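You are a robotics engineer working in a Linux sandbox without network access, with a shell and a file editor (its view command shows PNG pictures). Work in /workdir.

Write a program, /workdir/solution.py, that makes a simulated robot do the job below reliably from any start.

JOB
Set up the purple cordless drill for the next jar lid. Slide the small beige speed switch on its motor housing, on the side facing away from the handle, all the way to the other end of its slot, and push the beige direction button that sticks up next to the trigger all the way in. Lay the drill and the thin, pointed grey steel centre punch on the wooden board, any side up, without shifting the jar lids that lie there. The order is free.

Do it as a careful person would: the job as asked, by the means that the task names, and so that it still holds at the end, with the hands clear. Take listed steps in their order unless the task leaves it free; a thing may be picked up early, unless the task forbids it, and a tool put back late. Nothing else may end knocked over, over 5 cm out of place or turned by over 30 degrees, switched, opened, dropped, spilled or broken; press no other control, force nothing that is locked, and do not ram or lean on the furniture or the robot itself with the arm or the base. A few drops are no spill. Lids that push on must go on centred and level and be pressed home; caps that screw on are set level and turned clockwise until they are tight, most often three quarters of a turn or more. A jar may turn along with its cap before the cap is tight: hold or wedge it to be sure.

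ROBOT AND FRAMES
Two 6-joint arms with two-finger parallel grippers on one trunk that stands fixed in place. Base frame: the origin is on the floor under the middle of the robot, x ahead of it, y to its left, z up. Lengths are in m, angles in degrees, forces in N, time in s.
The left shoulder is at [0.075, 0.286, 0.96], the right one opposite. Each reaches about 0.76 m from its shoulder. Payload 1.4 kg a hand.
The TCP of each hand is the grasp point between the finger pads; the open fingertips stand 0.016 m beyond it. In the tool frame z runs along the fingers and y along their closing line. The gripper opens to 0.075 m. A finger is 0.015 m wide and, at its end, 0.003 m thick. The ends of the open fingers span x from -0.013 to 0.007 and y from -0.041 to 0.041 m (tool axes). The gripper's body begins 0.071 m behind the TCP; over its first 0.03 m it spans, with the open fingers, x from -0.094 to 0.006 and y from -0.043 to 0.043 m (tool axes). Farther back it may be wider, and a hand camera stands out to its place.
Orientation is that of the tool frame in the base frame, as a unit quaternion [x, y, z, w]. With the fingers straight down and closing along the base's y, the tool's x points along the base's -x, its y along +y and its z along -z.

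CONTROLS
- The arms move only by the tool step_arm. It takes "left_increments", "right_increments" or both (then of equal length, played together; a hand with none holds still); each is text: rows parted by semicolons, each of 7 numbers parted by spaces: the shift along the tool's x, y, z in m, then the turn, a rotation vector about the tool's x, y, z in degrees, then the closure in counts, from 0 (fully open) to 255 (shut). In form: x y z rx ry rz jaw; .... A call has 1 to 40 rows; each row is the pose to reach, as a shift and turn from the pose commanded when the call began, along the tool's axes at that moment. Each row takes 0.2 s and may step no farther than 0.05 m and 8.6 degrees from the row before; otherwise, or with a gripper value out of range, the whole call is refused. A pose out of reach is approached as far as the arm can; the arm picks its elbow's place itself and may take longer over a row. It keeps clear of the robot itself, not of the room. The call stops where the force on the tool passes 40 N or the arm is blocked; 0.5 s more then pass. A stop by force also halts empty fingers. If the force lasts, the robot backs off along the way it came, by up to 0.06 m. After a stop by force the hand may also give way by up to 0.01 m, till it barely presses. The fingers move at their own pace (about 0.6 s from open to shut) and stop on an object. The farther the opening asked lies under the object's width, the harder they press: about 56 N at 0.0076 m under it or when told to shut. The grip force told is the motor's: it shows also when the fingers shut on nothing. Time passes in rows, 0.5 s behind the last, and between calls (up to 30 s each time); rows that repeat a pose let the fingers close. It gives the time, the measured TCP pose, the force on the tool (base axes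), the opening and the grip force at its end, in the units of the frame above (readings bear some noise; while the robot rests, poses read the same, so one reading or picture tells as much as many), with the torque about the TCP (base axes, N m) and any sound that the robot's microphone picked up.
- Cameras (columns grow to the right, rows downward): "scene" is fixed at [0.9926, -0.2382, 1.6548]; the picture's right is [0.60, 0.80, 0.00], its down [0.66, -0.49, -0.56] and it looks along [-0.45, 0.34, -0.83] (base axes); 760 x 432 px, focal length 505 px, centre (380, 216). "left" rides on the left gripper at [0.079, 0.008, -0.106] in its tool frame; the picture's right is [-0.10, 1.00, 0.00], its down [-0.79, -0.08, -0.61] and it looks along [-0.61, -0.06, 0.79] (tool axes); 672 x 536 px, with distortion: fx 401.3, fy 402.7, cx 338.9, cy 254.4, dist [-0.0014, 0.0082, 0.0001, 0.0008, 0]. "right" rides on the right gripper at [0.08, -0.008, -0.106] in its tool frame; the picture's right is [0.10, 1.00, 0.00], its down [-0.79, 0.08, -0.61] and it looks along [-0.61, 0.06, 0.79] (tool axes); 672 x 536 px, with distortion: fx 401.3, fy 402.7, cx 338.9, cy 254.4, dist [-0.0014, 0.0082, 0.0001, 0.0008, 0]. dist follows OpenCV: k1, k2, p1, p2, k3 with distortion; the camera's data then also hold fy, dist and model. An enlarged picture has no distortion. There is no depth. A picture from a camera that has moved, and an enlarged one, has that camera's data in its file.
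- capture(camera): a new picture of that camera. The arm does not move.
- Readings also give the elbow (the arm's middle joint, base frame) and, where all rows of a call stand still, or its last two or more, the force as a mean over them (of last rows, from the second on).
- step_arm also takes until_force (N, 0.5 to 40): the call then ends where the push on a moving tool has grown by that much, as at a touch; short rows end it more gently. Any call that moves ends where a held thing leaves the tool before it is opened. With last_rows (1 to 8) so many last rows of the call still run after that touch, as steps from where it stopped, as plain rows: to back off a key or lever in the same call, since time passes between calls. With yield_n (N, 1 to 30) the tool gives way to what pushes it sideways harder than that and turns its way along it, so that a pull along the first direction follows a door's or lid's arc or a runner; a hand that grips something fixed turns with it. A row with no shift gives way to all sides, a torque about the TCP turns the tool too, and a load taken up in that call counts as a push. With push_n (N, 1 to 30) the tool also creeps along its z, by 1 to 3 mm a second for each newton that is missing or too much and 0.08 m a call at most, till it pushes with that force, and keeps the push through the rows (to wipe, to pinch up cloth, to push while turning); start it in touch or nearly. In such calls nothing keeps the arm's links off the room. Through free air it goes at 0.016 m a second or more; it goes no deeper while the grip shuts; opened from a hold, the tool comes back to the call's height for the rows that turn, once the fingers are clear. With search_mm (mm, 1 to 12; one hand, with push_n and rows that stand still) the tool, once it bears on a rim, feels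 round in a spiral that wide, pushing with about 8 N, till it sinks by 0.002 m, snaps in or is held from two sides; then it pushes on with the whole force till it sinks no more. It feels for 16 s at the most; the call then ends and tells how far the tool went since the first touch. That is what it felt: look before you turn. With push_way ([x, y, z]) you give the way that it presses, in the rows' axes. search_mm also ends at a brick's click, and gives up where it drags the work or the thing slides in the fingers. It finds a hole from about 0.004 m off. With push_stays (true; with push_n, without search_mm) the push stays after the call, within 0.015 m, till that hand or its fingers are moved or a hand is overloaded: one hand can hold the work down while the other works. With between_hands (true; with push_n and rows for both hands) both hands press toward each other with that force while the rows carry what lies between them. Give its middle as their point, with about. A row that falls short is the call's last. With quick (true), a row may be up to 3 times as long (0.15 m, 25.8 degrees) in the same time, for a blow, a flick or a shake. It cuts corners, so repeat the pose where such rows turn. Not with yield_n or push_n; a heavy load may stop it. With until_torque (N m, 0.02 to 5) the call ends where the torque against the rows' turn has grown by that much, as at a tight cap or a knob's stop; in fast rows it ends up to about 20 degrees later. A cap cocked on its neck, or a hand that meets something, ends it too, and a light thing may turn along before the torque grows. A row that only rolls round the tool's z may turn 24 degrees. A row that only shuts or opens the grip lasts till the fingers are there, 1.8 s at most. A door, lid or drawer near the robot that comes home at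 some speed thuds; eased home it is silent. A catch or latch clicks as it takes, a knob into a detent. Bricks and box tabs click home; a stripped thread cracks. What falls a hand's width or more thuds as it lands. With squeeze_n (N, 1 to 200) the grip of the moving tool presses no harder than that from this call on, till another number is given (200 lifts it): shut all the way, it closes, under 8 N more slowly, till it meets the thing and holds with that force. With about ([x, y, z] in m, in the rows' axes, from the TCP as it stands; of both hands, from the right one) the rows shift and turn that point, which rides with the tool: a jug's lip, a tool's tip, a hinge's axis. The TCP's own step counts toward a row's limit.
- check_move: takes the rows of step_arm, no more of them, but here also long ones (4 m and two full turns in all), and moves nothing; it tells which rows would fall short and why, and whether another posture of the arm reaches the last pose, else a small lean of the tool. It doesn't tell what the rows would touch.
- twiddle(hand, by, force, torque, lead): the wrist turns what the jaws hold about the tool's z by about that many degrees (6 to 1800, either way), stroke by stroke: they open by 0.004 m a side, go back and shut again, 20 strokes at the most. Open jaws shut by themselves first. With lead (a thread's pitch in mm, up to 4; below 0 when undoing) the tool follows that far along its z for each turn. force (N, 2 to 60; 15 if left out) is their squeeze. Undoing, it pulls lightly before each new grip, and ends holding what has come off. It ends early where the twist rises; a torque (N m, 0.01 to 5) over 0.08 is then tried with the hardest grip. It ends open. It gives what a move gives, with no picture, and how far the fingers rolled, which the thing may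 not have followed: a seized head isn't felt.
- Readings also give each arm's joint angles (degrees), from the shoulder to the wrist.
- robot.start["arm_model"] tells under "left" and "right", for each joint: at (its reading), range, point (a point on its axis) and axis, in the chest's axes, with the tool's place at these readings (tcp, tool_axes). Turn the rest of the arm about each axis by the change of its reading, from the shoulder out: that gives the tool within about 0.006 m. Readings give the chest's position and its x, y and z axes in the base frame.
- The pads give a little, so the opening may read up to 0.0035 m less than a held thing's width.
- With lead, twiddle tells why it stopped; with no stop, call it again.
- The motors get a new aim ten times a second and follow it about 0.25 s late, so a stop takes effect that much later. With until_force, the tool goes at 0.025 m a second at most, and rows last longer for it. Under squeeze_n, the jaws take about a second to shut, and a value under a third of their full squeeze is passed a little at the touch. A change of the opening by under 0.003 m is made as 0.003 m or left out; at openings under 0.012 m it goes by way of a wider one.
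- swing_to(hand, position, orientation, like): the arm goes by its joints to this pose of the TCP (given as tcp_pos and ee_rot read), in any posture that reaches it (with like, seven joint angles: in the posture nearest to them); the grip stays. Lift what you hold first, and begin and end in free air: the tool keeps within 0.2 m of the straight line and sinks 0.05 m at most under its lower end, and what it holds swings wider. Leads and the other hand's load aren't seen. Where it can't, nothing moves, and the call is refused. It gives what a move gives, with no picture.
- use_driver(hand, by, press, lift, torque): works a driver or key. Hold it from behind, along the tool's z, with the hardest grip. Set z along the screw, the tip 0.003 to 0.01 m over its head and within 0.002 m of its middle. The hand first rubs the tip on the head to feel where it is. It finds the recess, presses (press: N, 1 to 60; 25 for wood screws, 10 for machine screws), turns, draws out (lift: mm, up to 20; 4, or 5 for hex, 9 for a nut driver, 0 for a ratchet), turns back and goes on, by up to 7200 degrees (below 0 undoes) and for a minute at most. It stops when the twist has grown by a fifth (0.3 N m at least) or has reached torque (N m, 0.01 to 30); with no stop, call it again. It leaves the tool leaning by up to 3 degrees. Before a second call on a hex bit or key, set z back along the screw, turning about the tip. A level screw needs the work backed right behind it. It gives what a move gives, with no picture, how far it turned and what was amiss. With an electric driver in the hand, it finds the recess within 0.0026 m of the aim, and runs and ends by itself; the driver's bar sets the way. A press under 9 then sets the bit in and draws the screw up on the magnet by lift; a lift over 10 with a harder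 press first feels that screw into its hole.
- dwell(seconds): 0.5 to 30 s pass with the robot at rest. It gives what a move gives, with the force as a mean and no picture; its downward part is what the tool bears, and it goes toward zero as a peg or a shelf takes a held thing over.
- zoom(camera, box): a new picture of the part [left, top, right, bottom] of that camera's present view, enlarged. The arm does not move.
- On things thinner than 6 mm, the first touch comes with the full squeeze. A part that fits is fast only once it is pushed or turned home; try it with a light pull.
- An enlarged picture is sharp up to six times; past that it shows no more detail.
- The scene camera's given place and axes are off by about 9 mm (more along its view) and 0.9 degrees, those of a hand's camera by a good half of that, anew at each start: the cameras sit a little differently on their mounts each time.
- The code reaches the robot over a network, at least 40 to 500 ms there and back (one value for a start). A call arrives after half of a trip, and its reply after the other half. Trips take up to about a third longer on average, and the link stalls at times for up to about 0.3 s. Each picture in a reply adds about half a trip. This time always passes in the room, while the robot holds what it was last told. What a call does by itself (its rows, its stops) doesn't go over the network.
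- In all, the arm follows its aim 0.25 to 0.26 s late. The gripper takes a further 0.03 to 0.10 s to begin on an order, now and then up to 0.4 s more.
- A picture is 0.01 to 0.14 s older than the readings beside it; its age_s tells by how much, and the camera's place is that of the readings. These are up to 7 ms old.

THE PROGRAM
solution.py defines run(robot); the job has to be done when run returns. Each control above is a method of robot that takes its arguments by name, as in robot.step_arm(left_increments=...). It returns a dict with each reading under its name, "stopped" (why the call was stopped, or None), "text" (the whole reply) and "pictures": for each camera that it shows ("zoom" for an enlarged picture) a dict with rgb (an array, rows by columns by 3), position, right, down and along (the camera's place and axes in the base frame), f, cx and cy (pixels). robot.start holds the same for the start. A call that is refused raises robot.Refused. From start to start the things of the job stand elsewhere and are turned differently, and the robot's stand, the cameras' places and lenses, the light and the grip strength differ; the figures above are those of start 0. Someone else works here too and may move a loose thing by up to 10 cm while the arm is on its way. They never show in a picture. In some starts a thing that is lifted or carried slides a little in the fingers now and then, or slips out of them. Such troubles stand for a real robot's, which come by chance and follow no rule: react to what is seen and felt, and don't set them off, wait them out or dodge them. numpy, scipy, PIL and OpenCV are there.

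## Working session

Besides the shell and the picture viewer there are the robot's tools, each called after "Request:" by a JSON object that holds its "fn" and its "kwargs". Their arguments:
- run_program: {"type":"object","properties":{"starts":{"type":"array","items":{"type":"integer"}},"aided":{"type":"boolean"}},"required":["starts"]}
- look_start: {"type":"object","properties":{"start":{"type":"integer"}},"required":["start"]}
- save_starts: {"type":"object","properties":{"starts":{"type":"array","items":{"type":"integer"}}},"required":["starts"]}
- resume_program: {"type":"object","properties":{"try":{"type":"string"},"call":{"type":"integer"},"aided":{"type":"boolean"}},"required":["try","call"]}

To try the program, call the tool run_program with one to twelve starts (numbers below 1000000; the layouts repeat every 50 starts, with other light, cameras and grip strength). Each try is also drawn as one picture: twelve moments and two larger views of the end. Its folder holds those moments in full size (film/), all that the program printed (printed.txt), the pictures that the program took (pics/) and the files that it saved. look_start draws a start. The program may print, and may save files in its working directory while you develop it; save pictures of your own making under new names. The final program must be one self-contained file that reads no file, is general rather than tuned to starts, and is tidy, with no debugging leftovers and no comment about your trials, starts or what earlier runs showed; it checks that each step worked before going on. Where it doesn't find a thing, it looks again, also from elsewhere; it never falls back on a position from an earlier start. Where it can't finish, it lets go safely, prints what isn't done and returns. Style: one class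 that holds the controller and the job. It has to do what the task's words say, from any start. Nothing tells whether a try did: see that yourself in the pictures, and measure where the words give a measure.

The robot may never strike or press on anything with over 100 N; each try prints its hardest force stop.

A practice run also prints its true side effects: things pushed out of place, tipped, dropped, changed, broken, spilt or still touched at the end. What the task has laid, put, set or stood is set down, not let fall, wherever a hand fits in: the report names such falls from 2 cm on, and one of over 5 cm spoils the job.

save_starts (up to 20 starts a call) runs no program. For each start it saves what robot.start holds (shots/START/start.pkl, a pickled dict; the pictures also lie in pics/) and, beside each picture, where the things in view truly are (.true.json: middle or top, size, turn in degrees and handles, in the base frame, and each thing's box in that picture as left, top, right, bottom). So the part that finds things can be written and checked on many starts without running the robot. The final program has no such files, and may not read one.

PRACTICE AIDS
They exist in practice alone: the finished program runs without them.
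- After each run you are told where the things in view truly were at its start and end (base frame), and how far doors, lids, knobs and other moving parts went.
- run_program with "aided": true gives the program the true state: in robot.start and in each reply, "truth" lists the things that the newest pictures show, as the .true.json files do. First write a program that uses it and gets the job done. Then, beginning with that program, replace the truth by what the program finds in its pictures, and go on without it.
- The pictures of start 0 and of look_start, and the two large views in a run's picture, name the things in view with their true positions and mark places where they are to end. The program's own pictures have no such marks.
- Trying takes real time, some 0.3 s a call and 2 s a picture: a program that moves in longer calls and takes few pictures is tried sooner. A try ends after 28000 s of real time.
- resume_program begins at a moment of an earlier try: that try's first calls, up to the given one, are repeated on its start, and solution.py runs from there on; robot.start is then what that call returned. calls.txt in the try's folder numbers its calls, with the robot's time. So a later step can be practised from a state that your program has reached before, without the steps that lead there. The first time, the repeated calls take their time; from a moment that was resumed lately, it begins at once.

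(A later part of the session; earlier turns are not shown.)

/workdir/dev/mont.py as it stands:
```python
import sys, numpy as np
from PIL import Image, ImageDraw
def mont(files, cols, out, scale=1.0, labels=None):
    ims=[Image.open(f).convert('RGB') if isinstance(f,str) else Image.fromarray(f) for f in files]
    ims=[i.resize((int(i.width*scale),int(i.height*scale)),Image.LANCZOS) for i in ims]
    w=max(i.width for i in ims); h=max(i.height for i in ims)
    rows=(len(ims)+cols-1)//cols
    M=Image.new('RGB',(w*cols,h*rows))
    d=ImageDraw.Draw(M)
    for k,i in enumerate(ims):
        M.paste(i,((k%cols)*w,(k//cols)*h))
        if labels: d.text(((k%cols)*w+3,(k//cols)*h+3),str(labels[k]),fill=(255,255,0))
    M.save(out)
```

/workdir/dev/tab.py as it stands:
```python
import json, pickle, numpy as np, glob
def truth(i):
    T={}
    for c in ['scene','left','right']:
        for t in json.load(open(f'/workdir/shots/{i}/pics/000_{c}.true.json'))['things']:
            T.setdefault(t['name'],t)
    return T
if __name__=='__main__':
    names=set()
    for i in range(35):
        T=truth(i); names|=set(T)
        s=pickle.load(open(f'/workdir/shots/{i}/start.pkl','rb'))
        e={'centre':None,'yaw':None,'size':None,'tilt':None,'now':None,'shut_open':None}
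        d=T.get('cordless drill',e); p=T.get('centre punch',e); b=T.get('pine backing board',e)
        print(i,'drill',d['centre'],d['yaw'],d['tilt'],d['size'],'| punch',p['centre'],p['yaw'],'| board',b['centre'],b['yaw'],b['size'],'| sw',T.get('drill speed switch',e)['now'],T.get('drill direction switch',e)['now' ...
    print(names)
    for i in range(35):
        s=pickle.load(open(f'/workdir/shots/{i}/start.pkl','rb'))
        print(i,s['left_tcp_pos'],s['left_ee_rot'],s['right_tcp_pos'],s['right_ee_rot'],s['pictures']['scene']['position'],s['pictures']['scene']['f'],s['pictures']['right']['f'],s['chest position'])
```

```bash
cd /workdir/dev/src; cat a_geometry.py b_arm.py c_vision.py d_things.py
```

```text
"""Set a cordless drill's speed switch and direction button, and lay it and a centre punch on a board.

Poses are 4 x 4 arrays, and most functions also take whole stacks of them. Lengths are in m and
angles in degrees; only the shapes of things are written in mm.
"""
import copy
from contextlib import suppress
from types import SimpleNamespace

import cv2
import numpy as np
from scipy import ndimage
from scipy.spatial import ConvexHull
from scipy.spatial.transform import Rotation

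# ---------------------------------------------------------------------------------------- geometry

X, Y, Z = 0, 1, 2
UP = np.array([0.0, 0.0, 1.0])
FINGERS_DOWN = np.diag([-1.0, 1.0, -1.0, 1.0])


def identity(shape=()):
    return np.broadcast_to(np.eye(4), shape + (4, 4)).copy()


def shift(x=0.0, y=0.0, z=0.0):
    offset = np.stack(np.broadcast_arrays(x, y, z), -1)
    pose = identity(offset.shape[:-1])
    pose[..., :3, 3] = offset
    return pose


def turn(axis, degrees):
    angle = np.radians(degrees)
    pose = identity(np.shape(angle))
    i, j = (axis + 1) % 3, (axis + 2) % 3
    pose[..., i, i] = pose[..., j, j] = np.cos(angle)
    pose[..., j, i], pose[..., i, j] = np.sin(angle), -np.sin(angle)
    return pose


def make_pose(position, rotation):
    pose = shift(*position)
    pose[:3, :3] = rotation.as_matrix()
    return pose


def flat(x, y, z, yaw):
    return shift(x, y, z) @ turn(Z, yaw)


def pointing(heading, tilt, side=0.0):
    """The tool with its fingers leaning by tilt toward heading, and by side across it."""
    return turn(Z, heading) @ turn(X, side) @ turn(Y, -np.asarray(tilt)) @ FINGERS_DOWN


def inverse(pose):
    return np.linalg.inv(pose)


def spot(pose):
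    return pose[..., :3, 3]


def yaw_of(pose):
    return np.degrees(np.arctan2(pose[..., 1, 0], pose[..., 0, 0]))


def spin_of(pose):
    """The pose's rotation vector, in radians."""
    return Rotation.from_matrix(pose[..., :3, :3]).as_rotvec()


def apply(pose, points):
    points = np.asarray(points, float)
    if points.ndim == 1:
        return pose[..., :3, :3] @ points + spot(pose)
    return points @ np.swapaxes(pose[..., :3, :3], -1, -2) + spot(pose)[..., None, :]


def length(vectors):
    return np.linalg.norm(vectors, axis=-1)


def unit(vectors):
    return vectors / np.maximum(length(vectors), 1e-12)[..., None]


def between(start, end, shares):
    """Poses on the straight way from start to end."""
    shares = np.asarray(shares, float)[:, None]
    spin = Rotation.from_rotvec(shares * spin_of(inverse(start) @ end))
    poses = shift(*(spot(start) + shares * (spot(end) - spot(start))).T)
    poses[:, :3, :3] = start[:3, :3] @ spin.as_matrix()
    return poses


def combinations(*values):
    """Every combination of the given values, as one flat array for each."""
    return [grid.ravel() for grid in np.meshgrid(*values, indexing="ij")]


# ------------------------------------------------------------------------------------------- robot

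HANDS = ("left", "right")
OTHER = {"left": "right", "right": "left"}
OUTWARD = {"left": 1.0, "right": -1.0}
SHOULDER, UPPER_ARM, FOREARM, WRIST, FOREARM_CRANK = 0.02, 0.264, 0.2522, 0.074, 13.76
WRIST_TO_TCP = np.array([0.0439, 0.0, 0.1663])
JOINT_AXES = (Z, Y, Y, Y, X, Z)
JOINT_LOW = np.array([-145.0, -60.0, -90.0, -88.0, -88.0, -118.0])
JOINT_HIGH = np.array([145.0, 118.0, 161.0, 88.0, 88.0, 118.0])
JOINT_STIFFNESS = np.array([80.0, 80.0, 80.0, 10.0, 10.0, 10.0])  # N m / rad
FULL_OPENING = 0.075
HAND_CAMERA = np.array([0.08, 0.0, -0.106])


def arm_base(hand):
    return np.array([0.06, 0.3 * OUTWARD[hand], 0.96])


def solve_joints(hand, tool):
    """Joint angles for tool poses, and how much farther the arm could still stretch."""
    x, y, z = np.moveaxis(apply(tool, -WRIST_TO_TCP) - arm_base(hand), -1, 0)
    heading = np.arctan2(y, x)
    axes = tool[..., :3, :3]
    ahead = np.cos(heading)[..., None] * axes[..., 0, :] + np.sin(heading)[..., None] * axes[..., 1, :]
    across = np.cos(heading)[..., None] * axes[..., 1, :] - np.sin(heading)[..., None] * axes[..., 0, :]
    pitch = np.arctan2(-axes[..., 2, 2], ahead[..., 2])
    yaw = -np.arcsin(np.clip(across[..., 2], -1, 1))
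    roll = np.arctan2(across[..., 0], across[..., 1])
    out, up = np.hypot(x, y) - SHOULDER - WRIST * np.cos(pitch), z + WRIST * np.sin(pitch)
    span = np.hypot(out, up)
    elbow = np.arccos(np.clip((span**2 - UPPER_ARM**2 - FOREARM**2) / (2 * UPPER_ARM * FOREARM), -1, 1))
    shoulder = np.arctan2(out, up) - np.arctan2(FOREARM * np.sin(elbow), UPPER_ARM + FOREARM * np.cos(elbow))
    wrist = pitch + np.radians(90 - FOREARM_CRANK) - shoulder - elbow
    return np.degrees(np.stack([heading, shoulder, elbow, wrist, yaw, roll], -1)), UPPER_ARM + FOREARM - span


def joint_frames(hand, joints):
    """The frames of the six joints and, last, of the tool."""
    links = (shift(*arm_base(hand)), shift(x=SHOULDER), shift(z=UPPER_ARM),
             shift(z=FOREARM) @ turn(Y, FOREARM_CRANK), shift(z=WRIST), identity())
    frames = [identity()]
    for link, axis, angle in zip(links, JOINT_AXES, np.moveaxis(joints, -1, 0)):
        frames.append(frames[-1] @ link @ turn(axis, angle))
    return frames[1:] + [frames[-1] @ shift(*WRIST_TO_TCP)]


def bent(hand, tool, force, point=None):
    """The pose to command so that the soft arm, resting at tool, exerts force at point."""
    joints = solve_joints(hand, tool)[0]
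    frames = joint_frames(hand, joints)
    point = spot(tool) if point is None else point
    torques = [np.sum(np.cross(point - spot(frame), force) * frame[..., :3, axis], -1)
               for frame, axis in zip(frames, JOINT_AXES)]
    yielded = joints + np.degrees(np.stack(torques, -1) / JOINT_STIFFNESS)
    return tool @ inverse(frames[-1]) @ joint_frames(hand, yielded)[-1]


def hand_balls(opening):
    """Balls (x, y, z, radius) in the tool frame that cover the hand, the two fingertips first."""
    half = 500 * opening
    finger = [(0, 1 + half, 12, 4), (2, 3 + half, -12, 5), (-25, 3 + half, -12, 5), (-6, 9 + half, -40, 12),
              (-44, 9 + half, -42, 12), (-4, 40, -74, 16), (-44, 40, -74, 16), (-84, 40, -74, 16)]
    balls = [(x, side * y, z, r) for x, y, z, r in finger for side in (-1, 1)]
    balls += [(-4, 0, -76, 14), (-84, 0, -76, 14), (-44, 0, -112, 35), (-44, 0, -166, 42),
              (15, 0, -125, 10), (50, 0, -125, 10), (85, 0, -115, 25)]
    return np.array(balls) / 1000


def moved_balls(pose, balls):
    centres = apply(pose, balls[:, :3])
    return np.concatenate([centres, np.broadcast_to(balls[:, 3:], centres.shape[:-1] + (1,))], -1)


def arm_balls(hand, tool, opening):
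    """Balls in the base frame that cover the whole arm."""
    frames = joint_frames(hand, solve_joints(hand, tool)[0])
    upper_arm = [(0, 0, UPPER_ARM * share, 0.04) for share in np.linspace(0, 1, 6)]
    forearm = [(0.055 * (share - 1), 0, FOREARM * share, 0.043) for share in np.linspace(0.1, 1, 6)]
    wrist = [(0, 0, 0.035, 0.04), (-0.06, 0, WRIST, 0.04)]
    chain = [moved_balls(frame, np.array(balls)) for frame, balls in zip(frames[1:], (upper_arm, forearm, wrist))]
    return np.concatenate(chain + [moved_balls(tool, hand_balls(opening))], -2)


def ball_gap(first, second):
    apart = length(first[..., :, None, :3] - second[..., None, :, :3])
    return (apart - first[..., :, None, 3] - second[..., None, :, 3]).min((-1, -2))


# ------------------------------------------------------------------------- fitting shapes to pictures

# A tint is (log brightness, purpleness, warmth), against the table top.
TINT_OF_LOG_RGB = np.array([[1 / 3, 1 / 3, 1 / 3], [1, -2, 1], [1, 0, -1]], np.float32)
TINT_WEIGHTS = np.array([1.0, 1.5, 1.2])
TINTS = {"table": (0, 0, 0), "purple": (-1.0, 0.6, -0.3), "black": (-1.5, 0, 0), "grey": (-0.45, 0, 0.1),
         "beige": (-0.2, -0.2, 0.6), "wood": (-0.8, -0.1, 1.0), "steel": (-1.0, 0, 0), "unknown": (np.nan,) * 3}


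def solid(tint, points):
    """A convex part of a thing, from its corners in mm."""
    hull = ConvexHull(np.asarray(points, float) / 1000)
    face, corner = np.nonzero(hull.neighbors > np.arange(len(hull.neighbors))[:, None])
    ends = np.c_[hull.simplices[face, (corner + 1) % 3], hull.simplices[face, (corner + 2) % 3]]
    return SimpleNamespace(tint=tint, corners=hull.points[hull.vertices], faces=hull.equations,
                           planes=np.unique(hull.equations.round(6), axis=0), edges=hull.points[ends],
                           edge_faces=np.c_[face, hull.neighbors[face, corner]])


def moved_parts(pose, parts):
    return [solid(part.tint, 1000 * apply(pose, part.corners)) for part in parts]


def block(x, y, z, rounding=0.0):
    bevels = np.c_[tuple(combinations((0, 1), (0, 1), (0, 1)))][1:]
    signs = 2 * np.c_[tuple(combinations((0, 1), (0, 1), (0, 1)))] - 1
    corners = np.c_[tuple(combinations(x, y, z))]
    return (corners[:, None] + rounding * signs[:, None] * (unit(bevels) - 1)).reshape(-1, 3)


def lathe(profile, y=0.0, sides=24):
    """A body turned about a line along x, from (x, radius) pairs."""
    angles = np.arange(sides) * 2 * np.pi / sides
    return [(x, y + radius * np.cos(a), radius * np.sin(a)) for x, radius in profile for a in angles]


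def loft(sections):
    """A body along y, from oval sections (y, rear x, front x, half height)."""
    angles = np.arange(20) * np.pi / 10
    return [((rear + front + (front - rear) * np.cos(a)) / 2, y, half * np.sin(a))
            for y, rear, front, half in sections for a in angles]


def outline(part, eye, step):
    """Evenly spaced points on a part's outline as seen from eye, and their outward normals."""
    facing = part.faces[:, :3] @ eye + part.faces[:, 3] > 0
    start, end = part.edges[facing[part.edge_faces[:, 0]] != facing[part.edge_faces[:, 1]]].swapaxes(0, 1)
    lengths = length(end - start)
    along = np.arange(step / 2, lengths.sum(), step)
    edge = np.minimum(np.searchsorted(np.cumsum(lengths), along), len(lengths) - 1)
    points = end[edge] + (start - end)[edge] * ((np.cumsum(lengths)[edge] - along) / lengths[edge])[:, None]
    normals = unit(np.cross((end - start)[edge], points - eye))
    return points, normals * np.sign(np.sum(normals * (points - part.corners.mean(0)), 1))[:, None]


def entry(part, eye, points):
    """At which share of the way from eye to each point the ray enters the part; inf if it misses."""
    slopes = (points - eye) @ part.planes[:, :3].T
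    shares = -(part.planes[:, :3] @ eye + part.planes[:, 3]) / np.where(np.abs(slopes) < 1e-12, 1e-12, slopes)
    enters = np.where(slopes < 0, shares, -np.inf).max(1)
    return np.where(enters < np.where(slopes >= 0, shares, np.inf).min(1), enters, np.inf)


def contour(view, parts, pose, step, ground):
    """The visible edges of a thing: points, normals, the change of tint across them, and their part."""
    eye = apply(inverse(pose), view.eye)
    outlines = [outline(part, eye, step) for part in parts]
    points, normals = (np.vstack(side) for side in zip(*outlines))
    owner = np.repeat(np.arange(len(parts)), [len(found) for found, _ in outlines])
    inside = np.array([entry(part, eye, points - 0.0005 * normals) for part in parts])
    outside = np.array([entry(part, eye, points + 0.0005 * normals) for part in parts])
    tints = np.array([TINTS[part.tint] for part in parts])
    beyond = np.where(np.isfinite(outside.min(0))[:, None], tints[outside.argmin(0)], TINTS[ground])
    change = (beyond - tints[owner]) * TINT_WEIGHTS
    keep = (inside.argmin(0) == owner) & np.isfinite(inside.min(0)) & (length(change) > 0.2)
    keep &= (outside.min(0) - 1) * length(points - eye) > -0.004
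    return apply(pose, points[keep]), normals[keep] @ pose[:3, :3].T, unit(change[keep]) * TINT_WEIGHTS, owner[keep]


def make_view(picture, correction):
    """A picture with its camera, which is moved by correction from where it is said to be."""
    axes = Rotation.from_matrix(np.array([picture["right"], picture["down"], picture["along"]], float).T)
    camera = correction @ make_pose(picture["position"], axes)
    return SimpleNamespace(rgb=picture["rgb"], eye=spot(camera), axes=camera[:3, :3], lens=picture.get("dist"),
                           focal=np.array([picture["f"], picture.get("fy", picture["f"])]),
                           centre=np.array([picture["cx"], picture["cy"]]) - 0.5,
                           hidden=np.zeros(picture["rgb"].shape[:2], np.uint8), blurs={})


def project(view, points):
    local = (points - view.eye) @ view.axes
    plane = local[..., :2] / np.maximum(local[..., 2:], 1e-3)
    if view.lens is not None:
        k1, k2, p1, p2, k3 = view.lens
        x, y = plane[..., 0], plane[..., 1]
        r = np.minimum(x * x + y * y, 2)
        radial = 1 + r * (k1 + r * (k2 + r * k3))
        plane = np.stack([x * radial + 2 * p1 * x * y + p2 * (r + 2 * x * x),
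                          y * radial + 2 * p2 * x * y + p1 * (r + 2 * y * y)], -1)
    return np.clip(plane * view.focal + view.centre, -2e4, 2e4)


def on_level(eye, points, height):
    """Where the rays from eye through points meet a level plane."""
    return eye + (points - eye) * ((height - eye[2]) / np.minimum(points - eye, [np.inf, np.inf, -1e-3])[..., 2:])


def pixel_size(view, point):
    return length(point - view.eye) / view.focal[0]


def hide_parts(view, parts, pose, margin):
    """Mark what a thing covers as hidden, with a margin in pixels."""
    for part in parts:
        hull = cv2.convexHull(project(view, apply(pose, part.corners)).astype(np.int32))
        cv2.fillConvexPoly(view.hidden, hull, 1)
        cv2.polylines(view.hidden, [hull], True, 1, 2 * margin + 1)


def hide_balls(view, balls):
    for ball, pixel in zip(balls, project(view, balls[:, :3])):
        depth = (ball[:3] - view.eye) @ view.axes[:, 2]
        if depth > 0.5 * length(ball[:3] - view.eye):
            radius = (ball[3] + 0.012) * view.focal[0] * length(ball[:3] - view.eye) / depth**2
            cv2.circle(view.hidden, tuple(pixel.astype(int).tolist()), int(radius), 1, -1)


def in_sight(view, pixels):
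    column, row = np.moveaxis(np.round(pixels).astype(int), -1, 0)
    height, width = view.hidden.shape
    inside = (column >= 0) & (column < width) & (row >= 0) & (row < height)
    return inside & (view.hidden[np.clip(row, 0, height - 1), np.clip(column, 0, width - 1)] == 0)


def blurred(view, blur):
    blur = max(round(2 * blur) / 2, 0.5)
    if blur not in view.blurs:
        view.blurs[blur] = cv2.GaussianBlur(view.rgb.astype(np.float32) + 14, (0, 0), blur)
    return view.blurs[blur]


def tints_at(view, pixels, blur):
    return np.log(sample(blurred(view, blur), pixels)) @ TINT_OF_LOG_RGB.T


def sample(image, pixels):
    pixels = pixels.astype(np.float32)
    return cv2.remap(image, pixels[..., 0], pixels[..., 1], cv2.INTER_LINEAR, borderMode=cv2.BORDER_REPLICATE)


def find_edges(view, points, normals, changes, span):
    """How far along its normal the best edge lies from each point, its strength, and what is in sight."""
    pixels = project(view, points)
    across = (project(view, points + 1e-3 * normals) - pixels) * 1e3
    scale = np.median(length(across))
    pitch = max(span / 14, 0.5 / scale)
    count = max(int(span / pitch), 4)
    offsets = np.arange(-count - 1, count + 2) * pitch
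    lines = pixels[:, None] + across[:, None] * offsets[:, None]
    colours = sample(blurred(view, 0.8 * pitch * scale), lines)
    level = (cv2.GaussianBlur(colours, (25, 1), 5, borderType=cv2.BORDER_REPLICATE) + colours.mean(1)[:, None]) / 2
    slopes = np.einsum("ijk,ik->ij", (colours[:, 2:] - colours[:, :-2]) / level[:, 1:-1], changes @ TINT_OF_LOG_RGB)
    offsets = offsets[1:-1]
    best = np.clip((slopes * np.exp(-0.75 * (offsets / (count * pitch))**2)).argmax(1), 1, len(offsets) - 2)
    before, top, after = (slopes[np.arange(len(points)), best + k] for k in (-1, 0, 1))
    peak = (top >= before) & (top >= after) & (top > 0)
    refined = np.where(peak, 0.5 * (before - after) / np.minimum(before - 2 * top + after, -1e-9), 0)
    seen = in_sight(view, lines[:, 0]) & in_sight(view, lines[:, -1])
    return offsets[best] + pitch * refined, np.where(peak & seen, top, 0), seen


def fit(view, parts, pose, spans, play, ground="table", step=0.002):
    """Move a thing till its edges lie on the picture's.

    spans: how far (mm) edges are looked for in each round. play: how far the first guess may be off,
    along x, y, z (m) and about them (rad). The result's quality is the share of the edges in sight
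    that were met, and seen is the share that is in sight.
    """
    guess, prior = pose, np.diag(np.asarray(play, float)**-2)
    for span in np.asarray(spans) / 1000:
        points, normals, changes, _ = contour(view, parts, pose, step, ground)
        if len(points) < 10:
            return SimpleNamespace(pose=guess, quality=0.0, seen=0.0)
        offsets, strengths, seen = find_edges(view, points, normals, changes, span)
        pixel = pixel_size(view, points.mean(0))
        slopes = np.c_[normals, np.cross(points - spot(pose), normals)]
        so_far = np.r_[spot(pose) - spot(guess), spin_of(pose @ inverse(guess))]
        move = np.zeros(6)
        for share in (1.0, 0.6, 0.4, 0.3):
            spread = max(span * share, 0.8 * pixel)
            weights = np.clip(strengths / 0.15, 0, 1) * np.exp(-0.5 * ((offsets - slopes @ move) / spread)**2)
            weighted = slopes.T * weights / (3 * spread)**2
            move = np.linalg.solve(weighted @ slopes + prior, weighted @ offsets - prior @ so_far)
        pose = make_pose(spot(pose) + move[:3], Rotation.from_rotvec(move[3:]) * Rotation.from_matrix(pose[:3, :3]))
    met = (np.abs(offsets - slopes @ move) < max(0.0005, pixel)) & (strengths > 0.05)
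    return SimpleNamespace(pose=pose, quality=met.sum() / max(seen.sum(), 1), seen=seen.mean())


def search(view, parts, guesses, shifts, grain, ground="table", step=0.008):
    """Each guess, moved by the shift that gives the most contrast across its edges; the best first."""
    found = []
    for guess in guesses:
        points, normals, changes, _ = contour(view, parts, guess, step, ground)
        blur = 0.5 * grain / pixel_size(view, points.mean(0))
        pixels = project(view, points + shifts[:, None])
        across = project(view, points + 0.8 * grain * normals) - project(view, points)
        steps = tints_at(view, pixels + across, blur) - tints_at(view, pixels - across, blur)
        seen = in_sight(view, pixels)
        contrast = np.clip(np.einsum("ijk,jk->ij", steps, changes), -0.3, 0.5) * seen
        scores = contrast.sum(1) / np.maximum(seen.sum(1), 0.7 * len(points) + 1)
        found.append((scores.max(), shift(*shifts[scores.argmax()]) @ guess))
    return [pose for _, pose in sorted(found, key=lambda item: -item[0])]


def level_shifts(radius, grain):
    steps = np.arange(-radius, radius + grain / 2, grain)
    return np.c_[tuple(combinations(steps, steps, [0.0]))]


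# ------------------------------------------------------------------------------- shapes of the things

TABLE_TOP = 0.76
BOARD_HALF, BOARD_THICKNESS = np.array([0.205, 0.134]), 0.033
BOARD_TOP = TABLE_TOP + BOARD_THICKNESS
LID_RADIUS, LID_HEIGHT = 0.036, 0.016
DRILL_HALF_HEIGHT, PUNCH_HALF_HEIGHT = 0.033, 0.005
SWITCH_TRAVEL, BUTTON_TRAVEL = 9.0, 8.0  # mm


def switch_parts(slid):
    """The speed switch, slid by so many mm from the front end of its slot."""
    return [solid("beige", block((6.2 - slid, 22.2 - slid), (86.5, 92.1), (-6.4, 6.4), 1)),
            solid("beige", block((12.8 - slid, 15.6 - slid), (88, 95.1), (-8.5, 8.5), 1))]


def button_parts(pushed):
    """The direction button, pushed in by so many mm."""
    return [solid("beige", block((1.1, 11.7), (25.3, 32.4), (8, 25.7 - pushed), 1.5))]


# The drill lies on its side: x runs toward the bit, y from the battery to the motor, z up.
BIT = solid("black", lathe([(114.2, 3.6), (209.5, 3.6)], 60.5, 8))
DRILL_BODY = [
    solid("black", lathe([(-67.1, 19.4), (-62.5, 25.1), (-57.2, 26.9), (-49.5, 28.4)], 60.5)),  # end cap
    solid("purple", lathe([(-49.5, 28.4), (-10.2, 28.2), (33.6, 27.7), (46.7, 24.9)], 60.5)),  # motor housing
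    solid("grey", lathe([(46.7, 24.9), (64.7, 24.2), (69.7, 20.9)], 60.5)),  # collar
    solid("black", lathe([(69.7, 17.2), (96.1, 17.2), (100.2, 16.0)], 60.5, 16)),  # chuck
    solid("steel", lathe([(100.2, 16.0), (114.2, 11.5)], 60.5, 16)),  # nose
    BIT,
    solid("black", block((-46.8, 41.3), (48.5, 72.5), (23.1, 32.7), 3)),  # upper pad
    solid("black", block((-46.8, 41.3), (48.5, 72.5), (-32.7, -23.1), 3)),  # lower pad
    solid("purple", loft([(14.3, -20.9, 13.6, 20), (-20.4, -30.1, 13.2, 21), (-62.3, -43.8, 5.6, 20)])),  # handle
    solid("purple", loft([(14.3, -20.9, 13.6, 20), (40, -22, 24, 21)])),  # neck
    solid("purple", block((-45.1, 9.4), (-91.3, -65.7), (-19.9, 19.9), 2)),  # foot
    solid("black", block((-47.7, 35.8), (-124.5, -91.3), (-32.7, 32.7), 4)),  # battery
    solid("grey", block((-48.2, 36.3), (-124.6, -121.5), (-33, 33), 1.5)),  # sole
    solid("beige", block((19.5, 31.9), (-1.5, 22.1), (-6.9, 6.9), 1.5)),  # trigger
]
DRILL = DRILL_BODY + switch_parts(SWITCH_TRAVEL / 2) + button_parts(BUTTON_TRAVEL / 2)
# The punch's frame lies in the middle of its shank, with x toward the point.
PUNCH = [solid("steel", lathe([(-34, 4.5), (-28, 5.7), (31, 5.7), (34, 5.0)], sides=6)),
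         solid("steel", lathe([(34, 4.4), (68, 1.1)], sides=12))]
BOARD = [solid("wood", block((-205, 205), (-134, 134), (-33, 0)))]
PLATFORM = solid("black", block((-80, 161), (-431, 431), (799, 863)))  # carries the arms
MAST = solid("black", [(y, z, x) for x, y, z in lathe([(863, 25.5), (1500, 25.5)], -49, 16)])


def gripper_parts(opening):
    """The gripper in the tool frame; only its fingertips have a known outline."""
    tip = [(4.6, 0, 15.7), (-6.1, 0, 16), (5.5, 0.8, 16), (5.5, 2.7, 15.5), (-6.1, 2.7, 16),
           (6, 0, -12), (6, 7.15, -12), (-28.4, 0, -12), (-28.4, 7.15, -12)]
    root = np.vstack([block((-29, 7), (-1, 8), (-10, -9)), block((-94, 7), (-1, 26), (-69, -55))])
    fingers = [solid(tint, [(x, side * (y + 500 * opening), z) for x, y, z in corners])
               for tint, corners in (("black", tip), ("unknown", root)) for side in (-1, 1)]
    return fingers + [solid("unknown", block((-94, 12), (-48, 48), (-85, -67)))]
```

```bash
cd /workdir/dev/src; cat e_find.py; cat ../z_debug.py ../build.sh ../lib.py
```

```text
# ----------------------------------------------------------------------- finding things in a wide view

CELL = 0.004
MAP_ORIGIN = np.array([-0.1, -0.8])
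MAP = MAP_ORIGIN + CELL * np.moveaxis(np.indices((300, 400)), 0, -1)


def cells_of(points):
    index = np.round((points[..., :2] - MAP_ORIGIN) / CELL).astype(np.int32)
    return np.clip(index[..., 0], 0, MAP.shape[0] - 1), np.clip(index[..., 1], 0, MAP.shape[1] - 1)


def map_points(height):
    return np.dstack([MAP, np.full(MAP.shape[:2], height)])


def area_under(*bodies):
    """The cells of the map under convex bodies, each given by its corners."""
    area = np.zeros(MAP.shape[:2], np.uint8)
    for corners in bodies:
        cv2.fillConvexPoly(area, cv2.convexHull(np.stack(cells_of(corners)[::-1], -1)), 1)
    return area > 0


def distance_to(area):
    return CELL * cv2.distanceTransform((~area).astype(np.uint8), cv2.DIST_L2, cv2.DIST_MASK_PRECISE).clip(0, 500)


def top_view(view, height):
    """The tints of the map's cells against the table's own, and which cells are in sight."""
    pixels = project(view, map_points(height))
    tints, seen = tints_at(view, pixels, 0.5), in_sight(view, pixels)
    pale = tints[seen & (np.abs(tints[..., 2]) < 0.35)]
    if len(pale) < 100:
        return tints, np.zeros_like(seen)
    return tints - np.median(pale[pale[:, 0] >= np.percentile(pale[:, 0], 40)], axis=0), seen


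def window_mean(image, half_length, half_width, yaw):
    """The mean of a map over a turned rectangle round each cell."""
    count = int(np.hypot(half_length, half_width) / CELL) + 1
    local = (CELL * (np.moveaxis(np.indices((2 * count + 1,) * 2), 0, -1) - count)) @ turn(Z, yaw)[:2, :2]
    kernel = np.clip(([half_length, half_width] - np.abs(local)) / CELL + 0.5, 0, 1).prod(-1)
    return cv2.filter2D(image.astype(np.float32), -1, kernel / kernel.sum(), borderType=cv2.BORDER_CONSTANT)


def peaks(score, least, apart):
    """The cells where a map of scores has its peaks, the highest first."""
    tops = (score >= ndimage.maximum_filter(score, int(2 * apart / CELL) + 1)) & (score > least)
    cells = []
    for cell in sorted(map(tuple, np.argwhere(tops)), key=lambda cell: -score[cell]):
        if all(length(MAP[cell] - MAP[other]) > apart for other in cells):
            cells.append(cell)
    return cells


def edge_margin(board, points):
    """How far inside the board's outline points lie."""
    return (BOARD_HALF - np.abs((points - spot(board)) @ board[:3, :2])).min(-1)


def resting_place(view, board, point, rise):
    """Where a point seen in a view lies, if it is rise above the board or the table."""
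    on_board = on_level(view.eye, point, BOARD_TOP + rise)
    if board is not None and edge_margin(board, on_board) > 0:
        return on_board
    return on_level(view.eye, point, TABLE_TOP + rise)


def ground_of(pose, half_height):
    return "wood" if pose[2, 3] - half_height > TABLE_TOP + BOARD_THICKNESS / 2 else "table"


def camera_correction(view):
    """How the camera truly stands against its given place, from the robot's platform and mast."""
    said = shift(*view.eye)
    seen = fit(view, moved_parts(inverse(said), [PLATFORM, MAST]), said, (40, 30, 20, 14, 10, 6, 4, 3),
               (0.009, 0.009, 0.009, 0.01, 0.01, 0.01), step=0.01)
    return said @ inverse(seen.pose) if seen.quality > 0.5 else identity()


def fit_board(view, guess):
    return fit(view, BOARD, guess, (25, 18, 12, 8, 6, 4, 3), (0.05, 0.05, 0.008, 0.012, 0.012, 0.3), step=0.005)


def find_board(view):
    """The board's top: a wooden rectangle with something else all round it."""
    tints, seen = top_view(view, BOARD_TOP - 0.01)
    wood = np.clip((tints[..., 2] - 0.3) / 0.15, -1, 1) * seen
    yaws = np.arange(0, 180, 6)
    scores = []
    for yaw in yaws:
        inner, outer = BOARD_HALF + 0.01, BOARD_HALF + 0.04
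        rim = window_mean(wood, *outer, yaw) * outer.prod() - window_mean(wood, *inner, yaw) * inner.prod()
        inside, outside = window_mean(wood, *BOARD_HALF, yaw), -rim / (outer.prod() - inner.prod())
        scores.append(np.maximum(inside, 0) * np.maximum(outside, 0))
    for cell in peaks(np.max(scores, 0), 0.1, 0.1)[:3]:
        centre = on_level(view.eye, np.r_[MAP[cell], BOARD_TOP - 0.01], BOARD_TOP)
        found = fit_board(view, flat(*centre, yaws[np.argmax(scores, 0)[cell]]))
        if found.quality > 0.55 and found.seen > 0.45:
            return flat(*on_level(view.eye, spot(found.pose), BOARD_TOP), yaw_of(found.pose))
    return None


def find_lids(view, board):
    """The middles of the jar lids on the board: white discs in dark bands."""
    height = BOARD_TOP + 0.85 * LID_HEIGHT
    tints, seen = top_view(view, height)
    on_board = (edge_margin(board, on_level(view.eye, map_points(height), BOARD_TOP)) > 0.003) & seen
    if not on_board.any():
        return []
    wood = np.median(tints[on_board], axis=0)
    bare = (tints[..., 2] < 0.4 * wood[2]) & on_board
    banded = window_mean(bare & (tints[..., 0] < -0.45), LID_RADIUS, LID_RADIUS, 0) > 0.03
    white = window_mean((tints[..., 2] < 0.17 * wood[2]) & on_board, 0.025, 0.025, 0) > 0.2
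    disc = cv2.getStructuringElement(cv2.MORPH_ELLIPSE, (int(2 * LID_RADIUS / CELL) + 1,) * 2)
    filled = cv2.filter2D(bare.astype(np.float32), -1, disc / disc.sum())
    return [np.r_[MAP[cell], BOARD_TOP] for cell in peaks(filled, 0.45, 1.7 * LID_RADIUS) if white[cell] and banded[cell]]


def find_drill(view, board):
    """The drill, by its outline near something purple."""
    height = TABLE_TOP + 0.05
    tints, seen = top_view(view, height)
    purple = window_mean(np.clip(tints[..., 1] - 0.6 * np.abs(tints[..., 2] + 0.2) - 0.1, 0, 0.2) * seen, 0.04, 0.04, 0)
    for cell in peaks(purple, 0.01, 0.15)[:3]:
        middle = resting_place(view, board, np.r_[MAP[cell], height], 0.05) - (0.05 - DRILL_HALF_HEIGHT) * UP
        guesses = flat(*middle, np.arange(0, 360, 10)) @ shift(y=-0.03)
        ground = ground_of(guesses[0], DRILL_HALF_HEIGHT)
        starts = search(view, DRILL, guesses, level_shifts(0.08, 0.008), 0.008, ground)[:3]
        found = max((fit(view, DRILL, start, (14, 10, 8, 6, 4, 3, 2), (0.03, 0.03, 0.008, 0.04, 0.04, 0.3), ground, 0.004)
                     for start in starts), key=lambda result: result.quality)
        if found.quality > 0.5 and found.seen > 0.5:
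            return flat(*on_level(view.eye, spot(found.pose), middle[2]), yaw_of(found.pose))
    return None


def punch_guesses(view, board):
    """Poses of thin, dark, colourless bars of about the punch's length, the likeliest first."""
    height = TABLE_TOP + PUNCH_HALF_HEIGHT
    tints, seen = top_view(view, height)
    round_about = np.dstack([ndimage.median_filter(tints[::2, ::2, k], 7) for k in range(3)])
    round_about = cv2.resize(round_about, tints.shape[1::-1])
    darker, cooler = (round_about - tints)[..., 0], (round_about - tints)[..., 2]
    on_wood = np.clip(round_about[..., 2] / 0.5, 0, 1)
    colour = np.abs(tints[..., 1]) + np.abs(tints[..., 2]) * (1 - on_wood)
    bar = np.clip((1 - on_wood) * darker + on_wood * cooler, 0, 0.5) * (colour < 0.45) * seen
    yaws = np.arange(0, 180, 7.5)
    scores = [window_mean(bar, 0.038, 0.005, yaw) - 2 * window_mean(bar, 0.075, 0.03, yaw) for yaw in yaws]
    return [flat(*resting_place(view, board, np.r_[MAP[cell], height], PUNCH_HALF_HEIGHT), yaws[np.argmax(scores, 0)[cell]])
            for cell in peaks(np.max(scores, 0), 0.06, 0.05)]


def fit_punch(view, guess, radius):
    """The punch near a guess: a plain, dark shank with a shiny point at either end."""
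    ground = ground_of(guess, PUNCH_HALF_HEIGHT)
    guesses = guess @ turn(Z, np.arange(-12, 13, 3))
    start = search(view, PUNCH[:1], guesses, level_shifts(radius, 0.002), 0.002, ground, 0.003)[0]
    shank = fit(view, PUNCH[:1], start, (3, 2, 1.5, 1, 1), (0.01, 0.01, 0.002, 0.01, 0.01, 0.2), ground, 0.001)
    results = []
    for end, along in zip(*combinations((0, 180), np.arange(-0.008, 0.009, 0.002))):
        pose = shank.pose @ turn(Z, end) @ shift(x=along)
        points, normals, changes, _ = contour(view, PUNCH[1:], pose, 0.001, ground)
        edges = [find_edges(view, points, normals, sign * changes, 0.0008) for sign in (1, -1)]
        met = np.any([(np.abs(offsets) < 0.0007) & (strengths > 0.06) for offsets, strengths, _ in edges], 0)
        results.append((met.sum() / max(edges[0][2].sum(), 0.5 * len(met)) - 10 * abs(along), pose))
    point, pose = max(results, key=lambda result: result[0])
    top = apply(pose, np.c_[tuple(combinations(np.arange(-0.022, 0.026, 0.002), (-0.0015, 0.0015), [0.005]))])
    lettering = np.abs(np.diff(tints_at(view, project(view, top).reshape(-1, 2, 2), 1.0)[..., 0], axis=0)).mean()
    return SimpleNamespace(pose=pose, seen=shank.seen, quality=(shank.quality + point) / 2 - lettering)


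def bare_table(view):
    """Which cells of the map show the bare table top, and which are in sight."""
    tints, seen = top_view(view, TABLE_TOP)
    brightness, purple, warmth = np.moveaxis(tints, -1, 0)
    bright = (brightness > -1.0) & (brightness > ndimage.grey_closing(brightness, 13) - 0.45)
    return seen & bright & (np.abs(purple) < 0.15) & (np.abs(warmth) < 0.22), seen


def table_outline(bare):
    """The convex area that the largest patch of bare table spans."""
    labels, count = ndimage.label(ndimage.binary_opening(bare, iterations=4))
    if not count:
        return np.zeros_like(bare)
    return area_under(MAP[labels == 1 + np.bincount(labels.ravel())[1:].argmax()])


# ------------------------------------------------------------------------ measuring in a hand's view


def fit_fingertips(view, tool):
    """Where the open fingertips are seen, against where the hand's camera should see them."""
    parts = gripper_parts(FULL_OPENING)
    across = np.arange(-0.014, 0.0141, 0.001)
    shifts = np.c_[tuple(combinations(across, across, np.arange(-0.02, 0.0201, 0.002)))] @ view.axes.T
    start = search(view, parts, [tool], shifts, 0.0012, step=0.002)[0]
    return fit(view, parts, start, (2, 1.5, 1, 0.7, 0.7), (0.01, 0.01, 0.01, 1e-5, 1e-5, 1e-5), step=0.0007)


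def fit_drill_near(view, guess, radius):
    ground = ground_of(guess, DRILL_HALF_HEIGHT)
    rise, yaw = combinations((0, -0.01, 0.01), (0, -6, 6))
    starts = search(view, DRILL_BODY, guess @ flat(0, 0, rise, yaw), level_shifts(radius, 0.004), 0.004, ground)
    return max((fit(view, DRILL_BODY, start, (6, 5, 4, 3, 2, 1.5, 1, 1), (0.02, 0.02, 0.02, 0.06, 0.06, 0.15), ground)
                for start in (guess, starts[0])), key=lambda result: result.quality)


def fit_punch_near(view, guess, radius):
    ground = ground_of(guess, PUNCH_HALF_HEIGHT)
    rise, yaw = combinations((0, -0.008, 0.008), np.arange(-12, 13, 3))
    start = search(view, PUNCH[:1], guess @ flat(0, 0, rise, yaw), level_shifts(radius, 0.002), 0.002, ground, 0.003)[0]
    return fit(view, PUNCH[:1], start, (3, 2, 1.5, 1, 1), (0.01, 0.01, 0.004, 0.01, 0.01, 0.2), ground, 0.001)


def beigeness(view, drill, points):
    """How beige, as against purple, rows of points on the drill (in mm) look; nan where they are hidden."""
    pixels = project(view, apply(drill, points / 1000))
    tints = tints_at(view, pixels, 1.0)
    return np.where(in_sight(view, pixels), tints[..., 2] - tints[..., 1], np.nan)


def button_sticks_up(view, drill):
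    """Whether anything beige shows at the direction button, which sinks into the housing when it is in."""
    x, y = np.meshgrid(np.linspace(2.5, 9, 6), np.linspace(26.5, 31, 4))
    button, housing = (beigeness(view, drill, np.dstack([x + aside, y, np.full_like(x, 21.5)])) for aside in (0, -16))
    if np.isnan(button).any() or np.isnan(housing).all():
        raise RuntimeError("can't see the direction button")
    return np.mean(button - np.nanmedian(housing) > 0.3) > 0.25


def switch_position(view, drill):
    """How far (mm) the speed switch is from the front end of its slot."""
    x, z = np.meshgrid(np.arange(-10, 29.6, 0.5), (-3, 0, 3))
    profile = beigeness(view, drill, np.dstack([x, np.full_like(x, 92.1), z])).mean(0)
    places = np.arange(-3, SWITCH_TRAVEL + 3.1, 0.25)
    on_plate = np.abs(x[0] - (14.2 - places[:, None])) < 8
    contrast = [np.nanmean(profile[on]) - np.nanmean(profile[~on]) for on in on_plate]
    if np.isnan(profile).mean() > 0.2 or max(contrast) < 0.3:
        raise RuntimeError("can't see the speed switch")
    return places[np.argmax(contrast)]




# ===== development only =====
import pickle, time, traceback
np.set_printoptions(precision=3, suppress=True, linewidth=170)
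_LOG = open('detail.txt', 'w'); _N = [0]; _DATA = []
def _d(*a): print(*a, file=_LOG, flush=True)
def _mm(v): return np.round(np.asarray(v) * 1000).astype(int)
def _truth(o):
    T = {t['name']: t for t in o.get('truth', [])}
    f = lambda n: (T[n].get('now') if 'now' in T[n] else (list(_mm(T[n]['centre']).tolist()), T[n].get('yaw'), T[n].get('tilt'))) if n in T else None
    return ' '.join(f'{k}={f(n)}' for k, n in (('D', 'cordless drill'), ('P', 'centre punch'), ('B', 'pine backing board'), ('sw', 'drill speed switch'), ('bt', 'drill direction switch'), ('tr', 'drill trigger')) if n in T)
class _Robot:
    def __init__(s, r): s.r = r; s.start = r.start; s.Refused = r.Refused; s.last = None
    def step_arm(s, **k):
        _N[0] += 1; o = s.r.step_arm(**k); s.k = k; return o
    def capture(s, **k):
        _N[0] += 1; s.last = o = s.r.capture(**k); _d('  #', _N[0], 'capture', k['camera'], _truth(o)); return o
    def zoom(s, **k):
        _N[0] += 1; return s.r.zoom(**k)
def _over(view, parts, pose, name):
    im = (255 * (view.rgb / 255.) ** 0.7).astype(np.uint8); im[view.hidden > 0] = im[view.hidden > 0] // 2 + np.array([50, 0, 0], np.uint8)
    for ps, po in zip(parts, pose):
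        for u in project(view, contour(view, ps, po, 4 * pixel_size(view, spot(po)), 'table')[0]): cv2.circle(im, (int(round(u[0])), int(round(u[1]))), 0, (0, 255, 0), -1)
    cv2.imwrite(name, im[..., ::-1])
def _wrap(owner, name, after=None, before=None):
    f = owner[name] if isinstance(owner, dict) else getattr(owner, name)
    def g(*a, **k):
        if before: before(*a, **k)
        try: r = f(*a, **k)
        except RuntimeError:
            if name == 'move': after(None, *a, **k)
            raise
        if after: after(r, *a, **k)
        return r
    owner.__setitem__(name, g) if isinstance(owner, dict) else setattr(owner, name, g)
def _moved(r, j, ways, stride):
    o = j.readings
    for h, w in ways.items():
        _d('  #', _N[0], h[0], 'at', _mm(spot(j.tool(h))), 'err', _mm(spot(j.tool(h) - w[-1])), np.degrees(spin_of(inverse(w[-1]) @ j.tool(h))).round().astype(int), 'F', o[h + '_force'], 'w', o[h + '_width'], o['stopped'] or '', 'REACH' if 'out of reach' in o['text'] else '', o.get('sound') or '')
def _fitted(thing):
    def after(r, view, guess, radius):
        _d('  fit', thing.name, 'q %.2f seen %.2f' % (r.quality, r.seen), 'moved', _mm(spot(r.pose - guess)), np.degrees(spin_of(r.pose @ inverse(guess))).round(1), 'at', _mm(spot(r.pose)))
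        _over(view, [thing.parts], [r.pose], f'o{_N[0]:03d}.jpg'); _DATA.append((_N[0], thing.name, {**vars(view), 'blurs': {}, 'rgb': None}, guess, r.pose))
    return after
def _surveyed(r, j):
    s = j.scene; _d('SURVEY', [(n, _mm(spot(p)).tolist(), round(yaw_of(p))) for n, p in [('B', s.board), *s.poses.items()]], 'lids', len(s.lids))
    im = np.full(MAP.shape[:2] + (3,), 60, np.uint8); im[s.support[TABLE_TOP] > -0.03] = 150; im[s.bare & (s.support[TABLE_TOP] > -0.03)] = 220; im[s.clutter] = (90, 90, 255); im[footprint(BOARD, s.board)] = (60, 120, 170)
    im[discs(s.lids, LID_RADIUS)] = 255; im[area_under(PLATFORM.corners)] = 0; im[footprint(DRILL, s.poses['drill'])] = (200, 0, 130); im[footprint(PUNCH, s.poses['punch'])] = 0
    cv2.imwrite(f'map{_N[0]:03d}.png', im[::-1, ::-1])
def _say(*a): print(f'[{_N[0]}]', *a); _d('==', *a)
def _carry(j, c): _say('carry', c.thing.name, c.hand, f'G{c.grip.heading:.0f} s{c.grip.side:.0f} t{c.route[0,4]:.0f}>{c.route[3,4]:.0f} up{1000*(c.route[2,2]-c.route[3,2]):.0f} c{c.cost:.0f} to', _mm(spot(c.goal)), round(yaw_of(c.goal)))
_wrap(DrillJob, 'move', _moved); _wrap(DrillJob, 'survey', _surveyed); _wrap(DrillJob, 'carry', before=_carry)
for _n in ('press_button', 'slide_switch'): _wrap(DrillJob, _n, before=lambda j, n=_n: _say(n))
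for _n in ('touch_down', 'travel', 'withdraw', 'bear'): _wrap(DrillJob, _n, before=lambda j, *a, n=_n: _d(' ', n, *(a[1:] if n == 'bear' else ())))
for _t in (DRILL_THING, PUNCH_THING): _wrap(_t, 'fit', _fitted(_t))
_wrap(globals(), 'fit_fingertips', lambda r, v, t: (_d('  tips q %.2f' % r.quality, (spot(inverse(t) @ r.pose) * 1000).round(1)), _over(v, [gripper_parts(0.075)], [r.pose], f'o{_N[0]:03d}.jpg')))
_wrap(globals(), 'button_sticks_up', lambda r, *a: _d('  button up', r)); _wrap(globals(), 'switch_position', lambda r, *a: _d('  switch', r))
_wrap(globals(), 'fit_punch', lambda r, v, g, *a: _d('  punch? q %.2f seen %.2f' % (r.quality, r.seen), _mm(spot(r.pose))))
_wrap(globals(), 'fit_board', lambda r, v, g: _d('  board q %.2f seen %.2f' % (r.quality, r.seen), _mm(spot(r.pose - g))))
def run(robot):
    j = DrillJob(_Robot(robot)); t0 = time.process_time()
    try: j.run()
    except Exception: traceback.print_exc(file=sys.stdout)
    print('calls', _N[0], 'cpu', round(time.process_time() - t0)); pickle.dump(_DATA, open('data.pkl', 'wb'))
import sys
#!/bin/bash
cd /workdir/dev
if [ "$1" = final ]; then cat src/[a-y]_*.py > ../solution.py; else cat src/[a-y]_*.py z_debug.py $2 > ../solution.py; fi
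python3 -m py_compile ../solution.py && wc -l ../solution.py
import glob,pickle,json,time,os
for _f in sorted(glob.glob('/workdir/dev/src/[a-y]_*.py')): exec(compile(open(_f).read(),_f,'exec'))
np.set_printoptions(precision=3,suppress=True,linewidth=170)
from mont import mont
from tab import truth
def shot(i): return pickle.load(open(f'/workdir/shots/{i}/start.pkl','rb'))
def tpose(t,key='centre'): return flat(*t[key],t['yaw'])
def draw(view,items,scale=1,g=0.7):
    im=(255*(view.rgb/255.)**g).astype(np.uint8); im[view.hidden>0]=im[view.hidden>0]//2+np.array([60,0,0],np.uint8)
    im=cv2.resize(im,None,fx=scale,fy=scale,interpolation=cv2.INTER_CUBIC)
    for parts,pose in items:
        P=contour(view,parts,pose,3*pixel_size(view,spot(pose))/scale*1.3,'table')[0]
        for u in (project(view,P)+.5)*scale-.5: cv2.circle(im,(int(round(u[0])),int(round(u[1]))),0 if scale<2 else 1,(0,255,0),-1)
    return im
def loadpic(path):
    d=json.load(open(path[:-4]+'.json')); d=d.get('camera',d) if isinstance(d.get('camera'),dict) else d
    d['rgb']=np.ascontiguousarray(cv2.imread(path)[...,::-1]); return d
```

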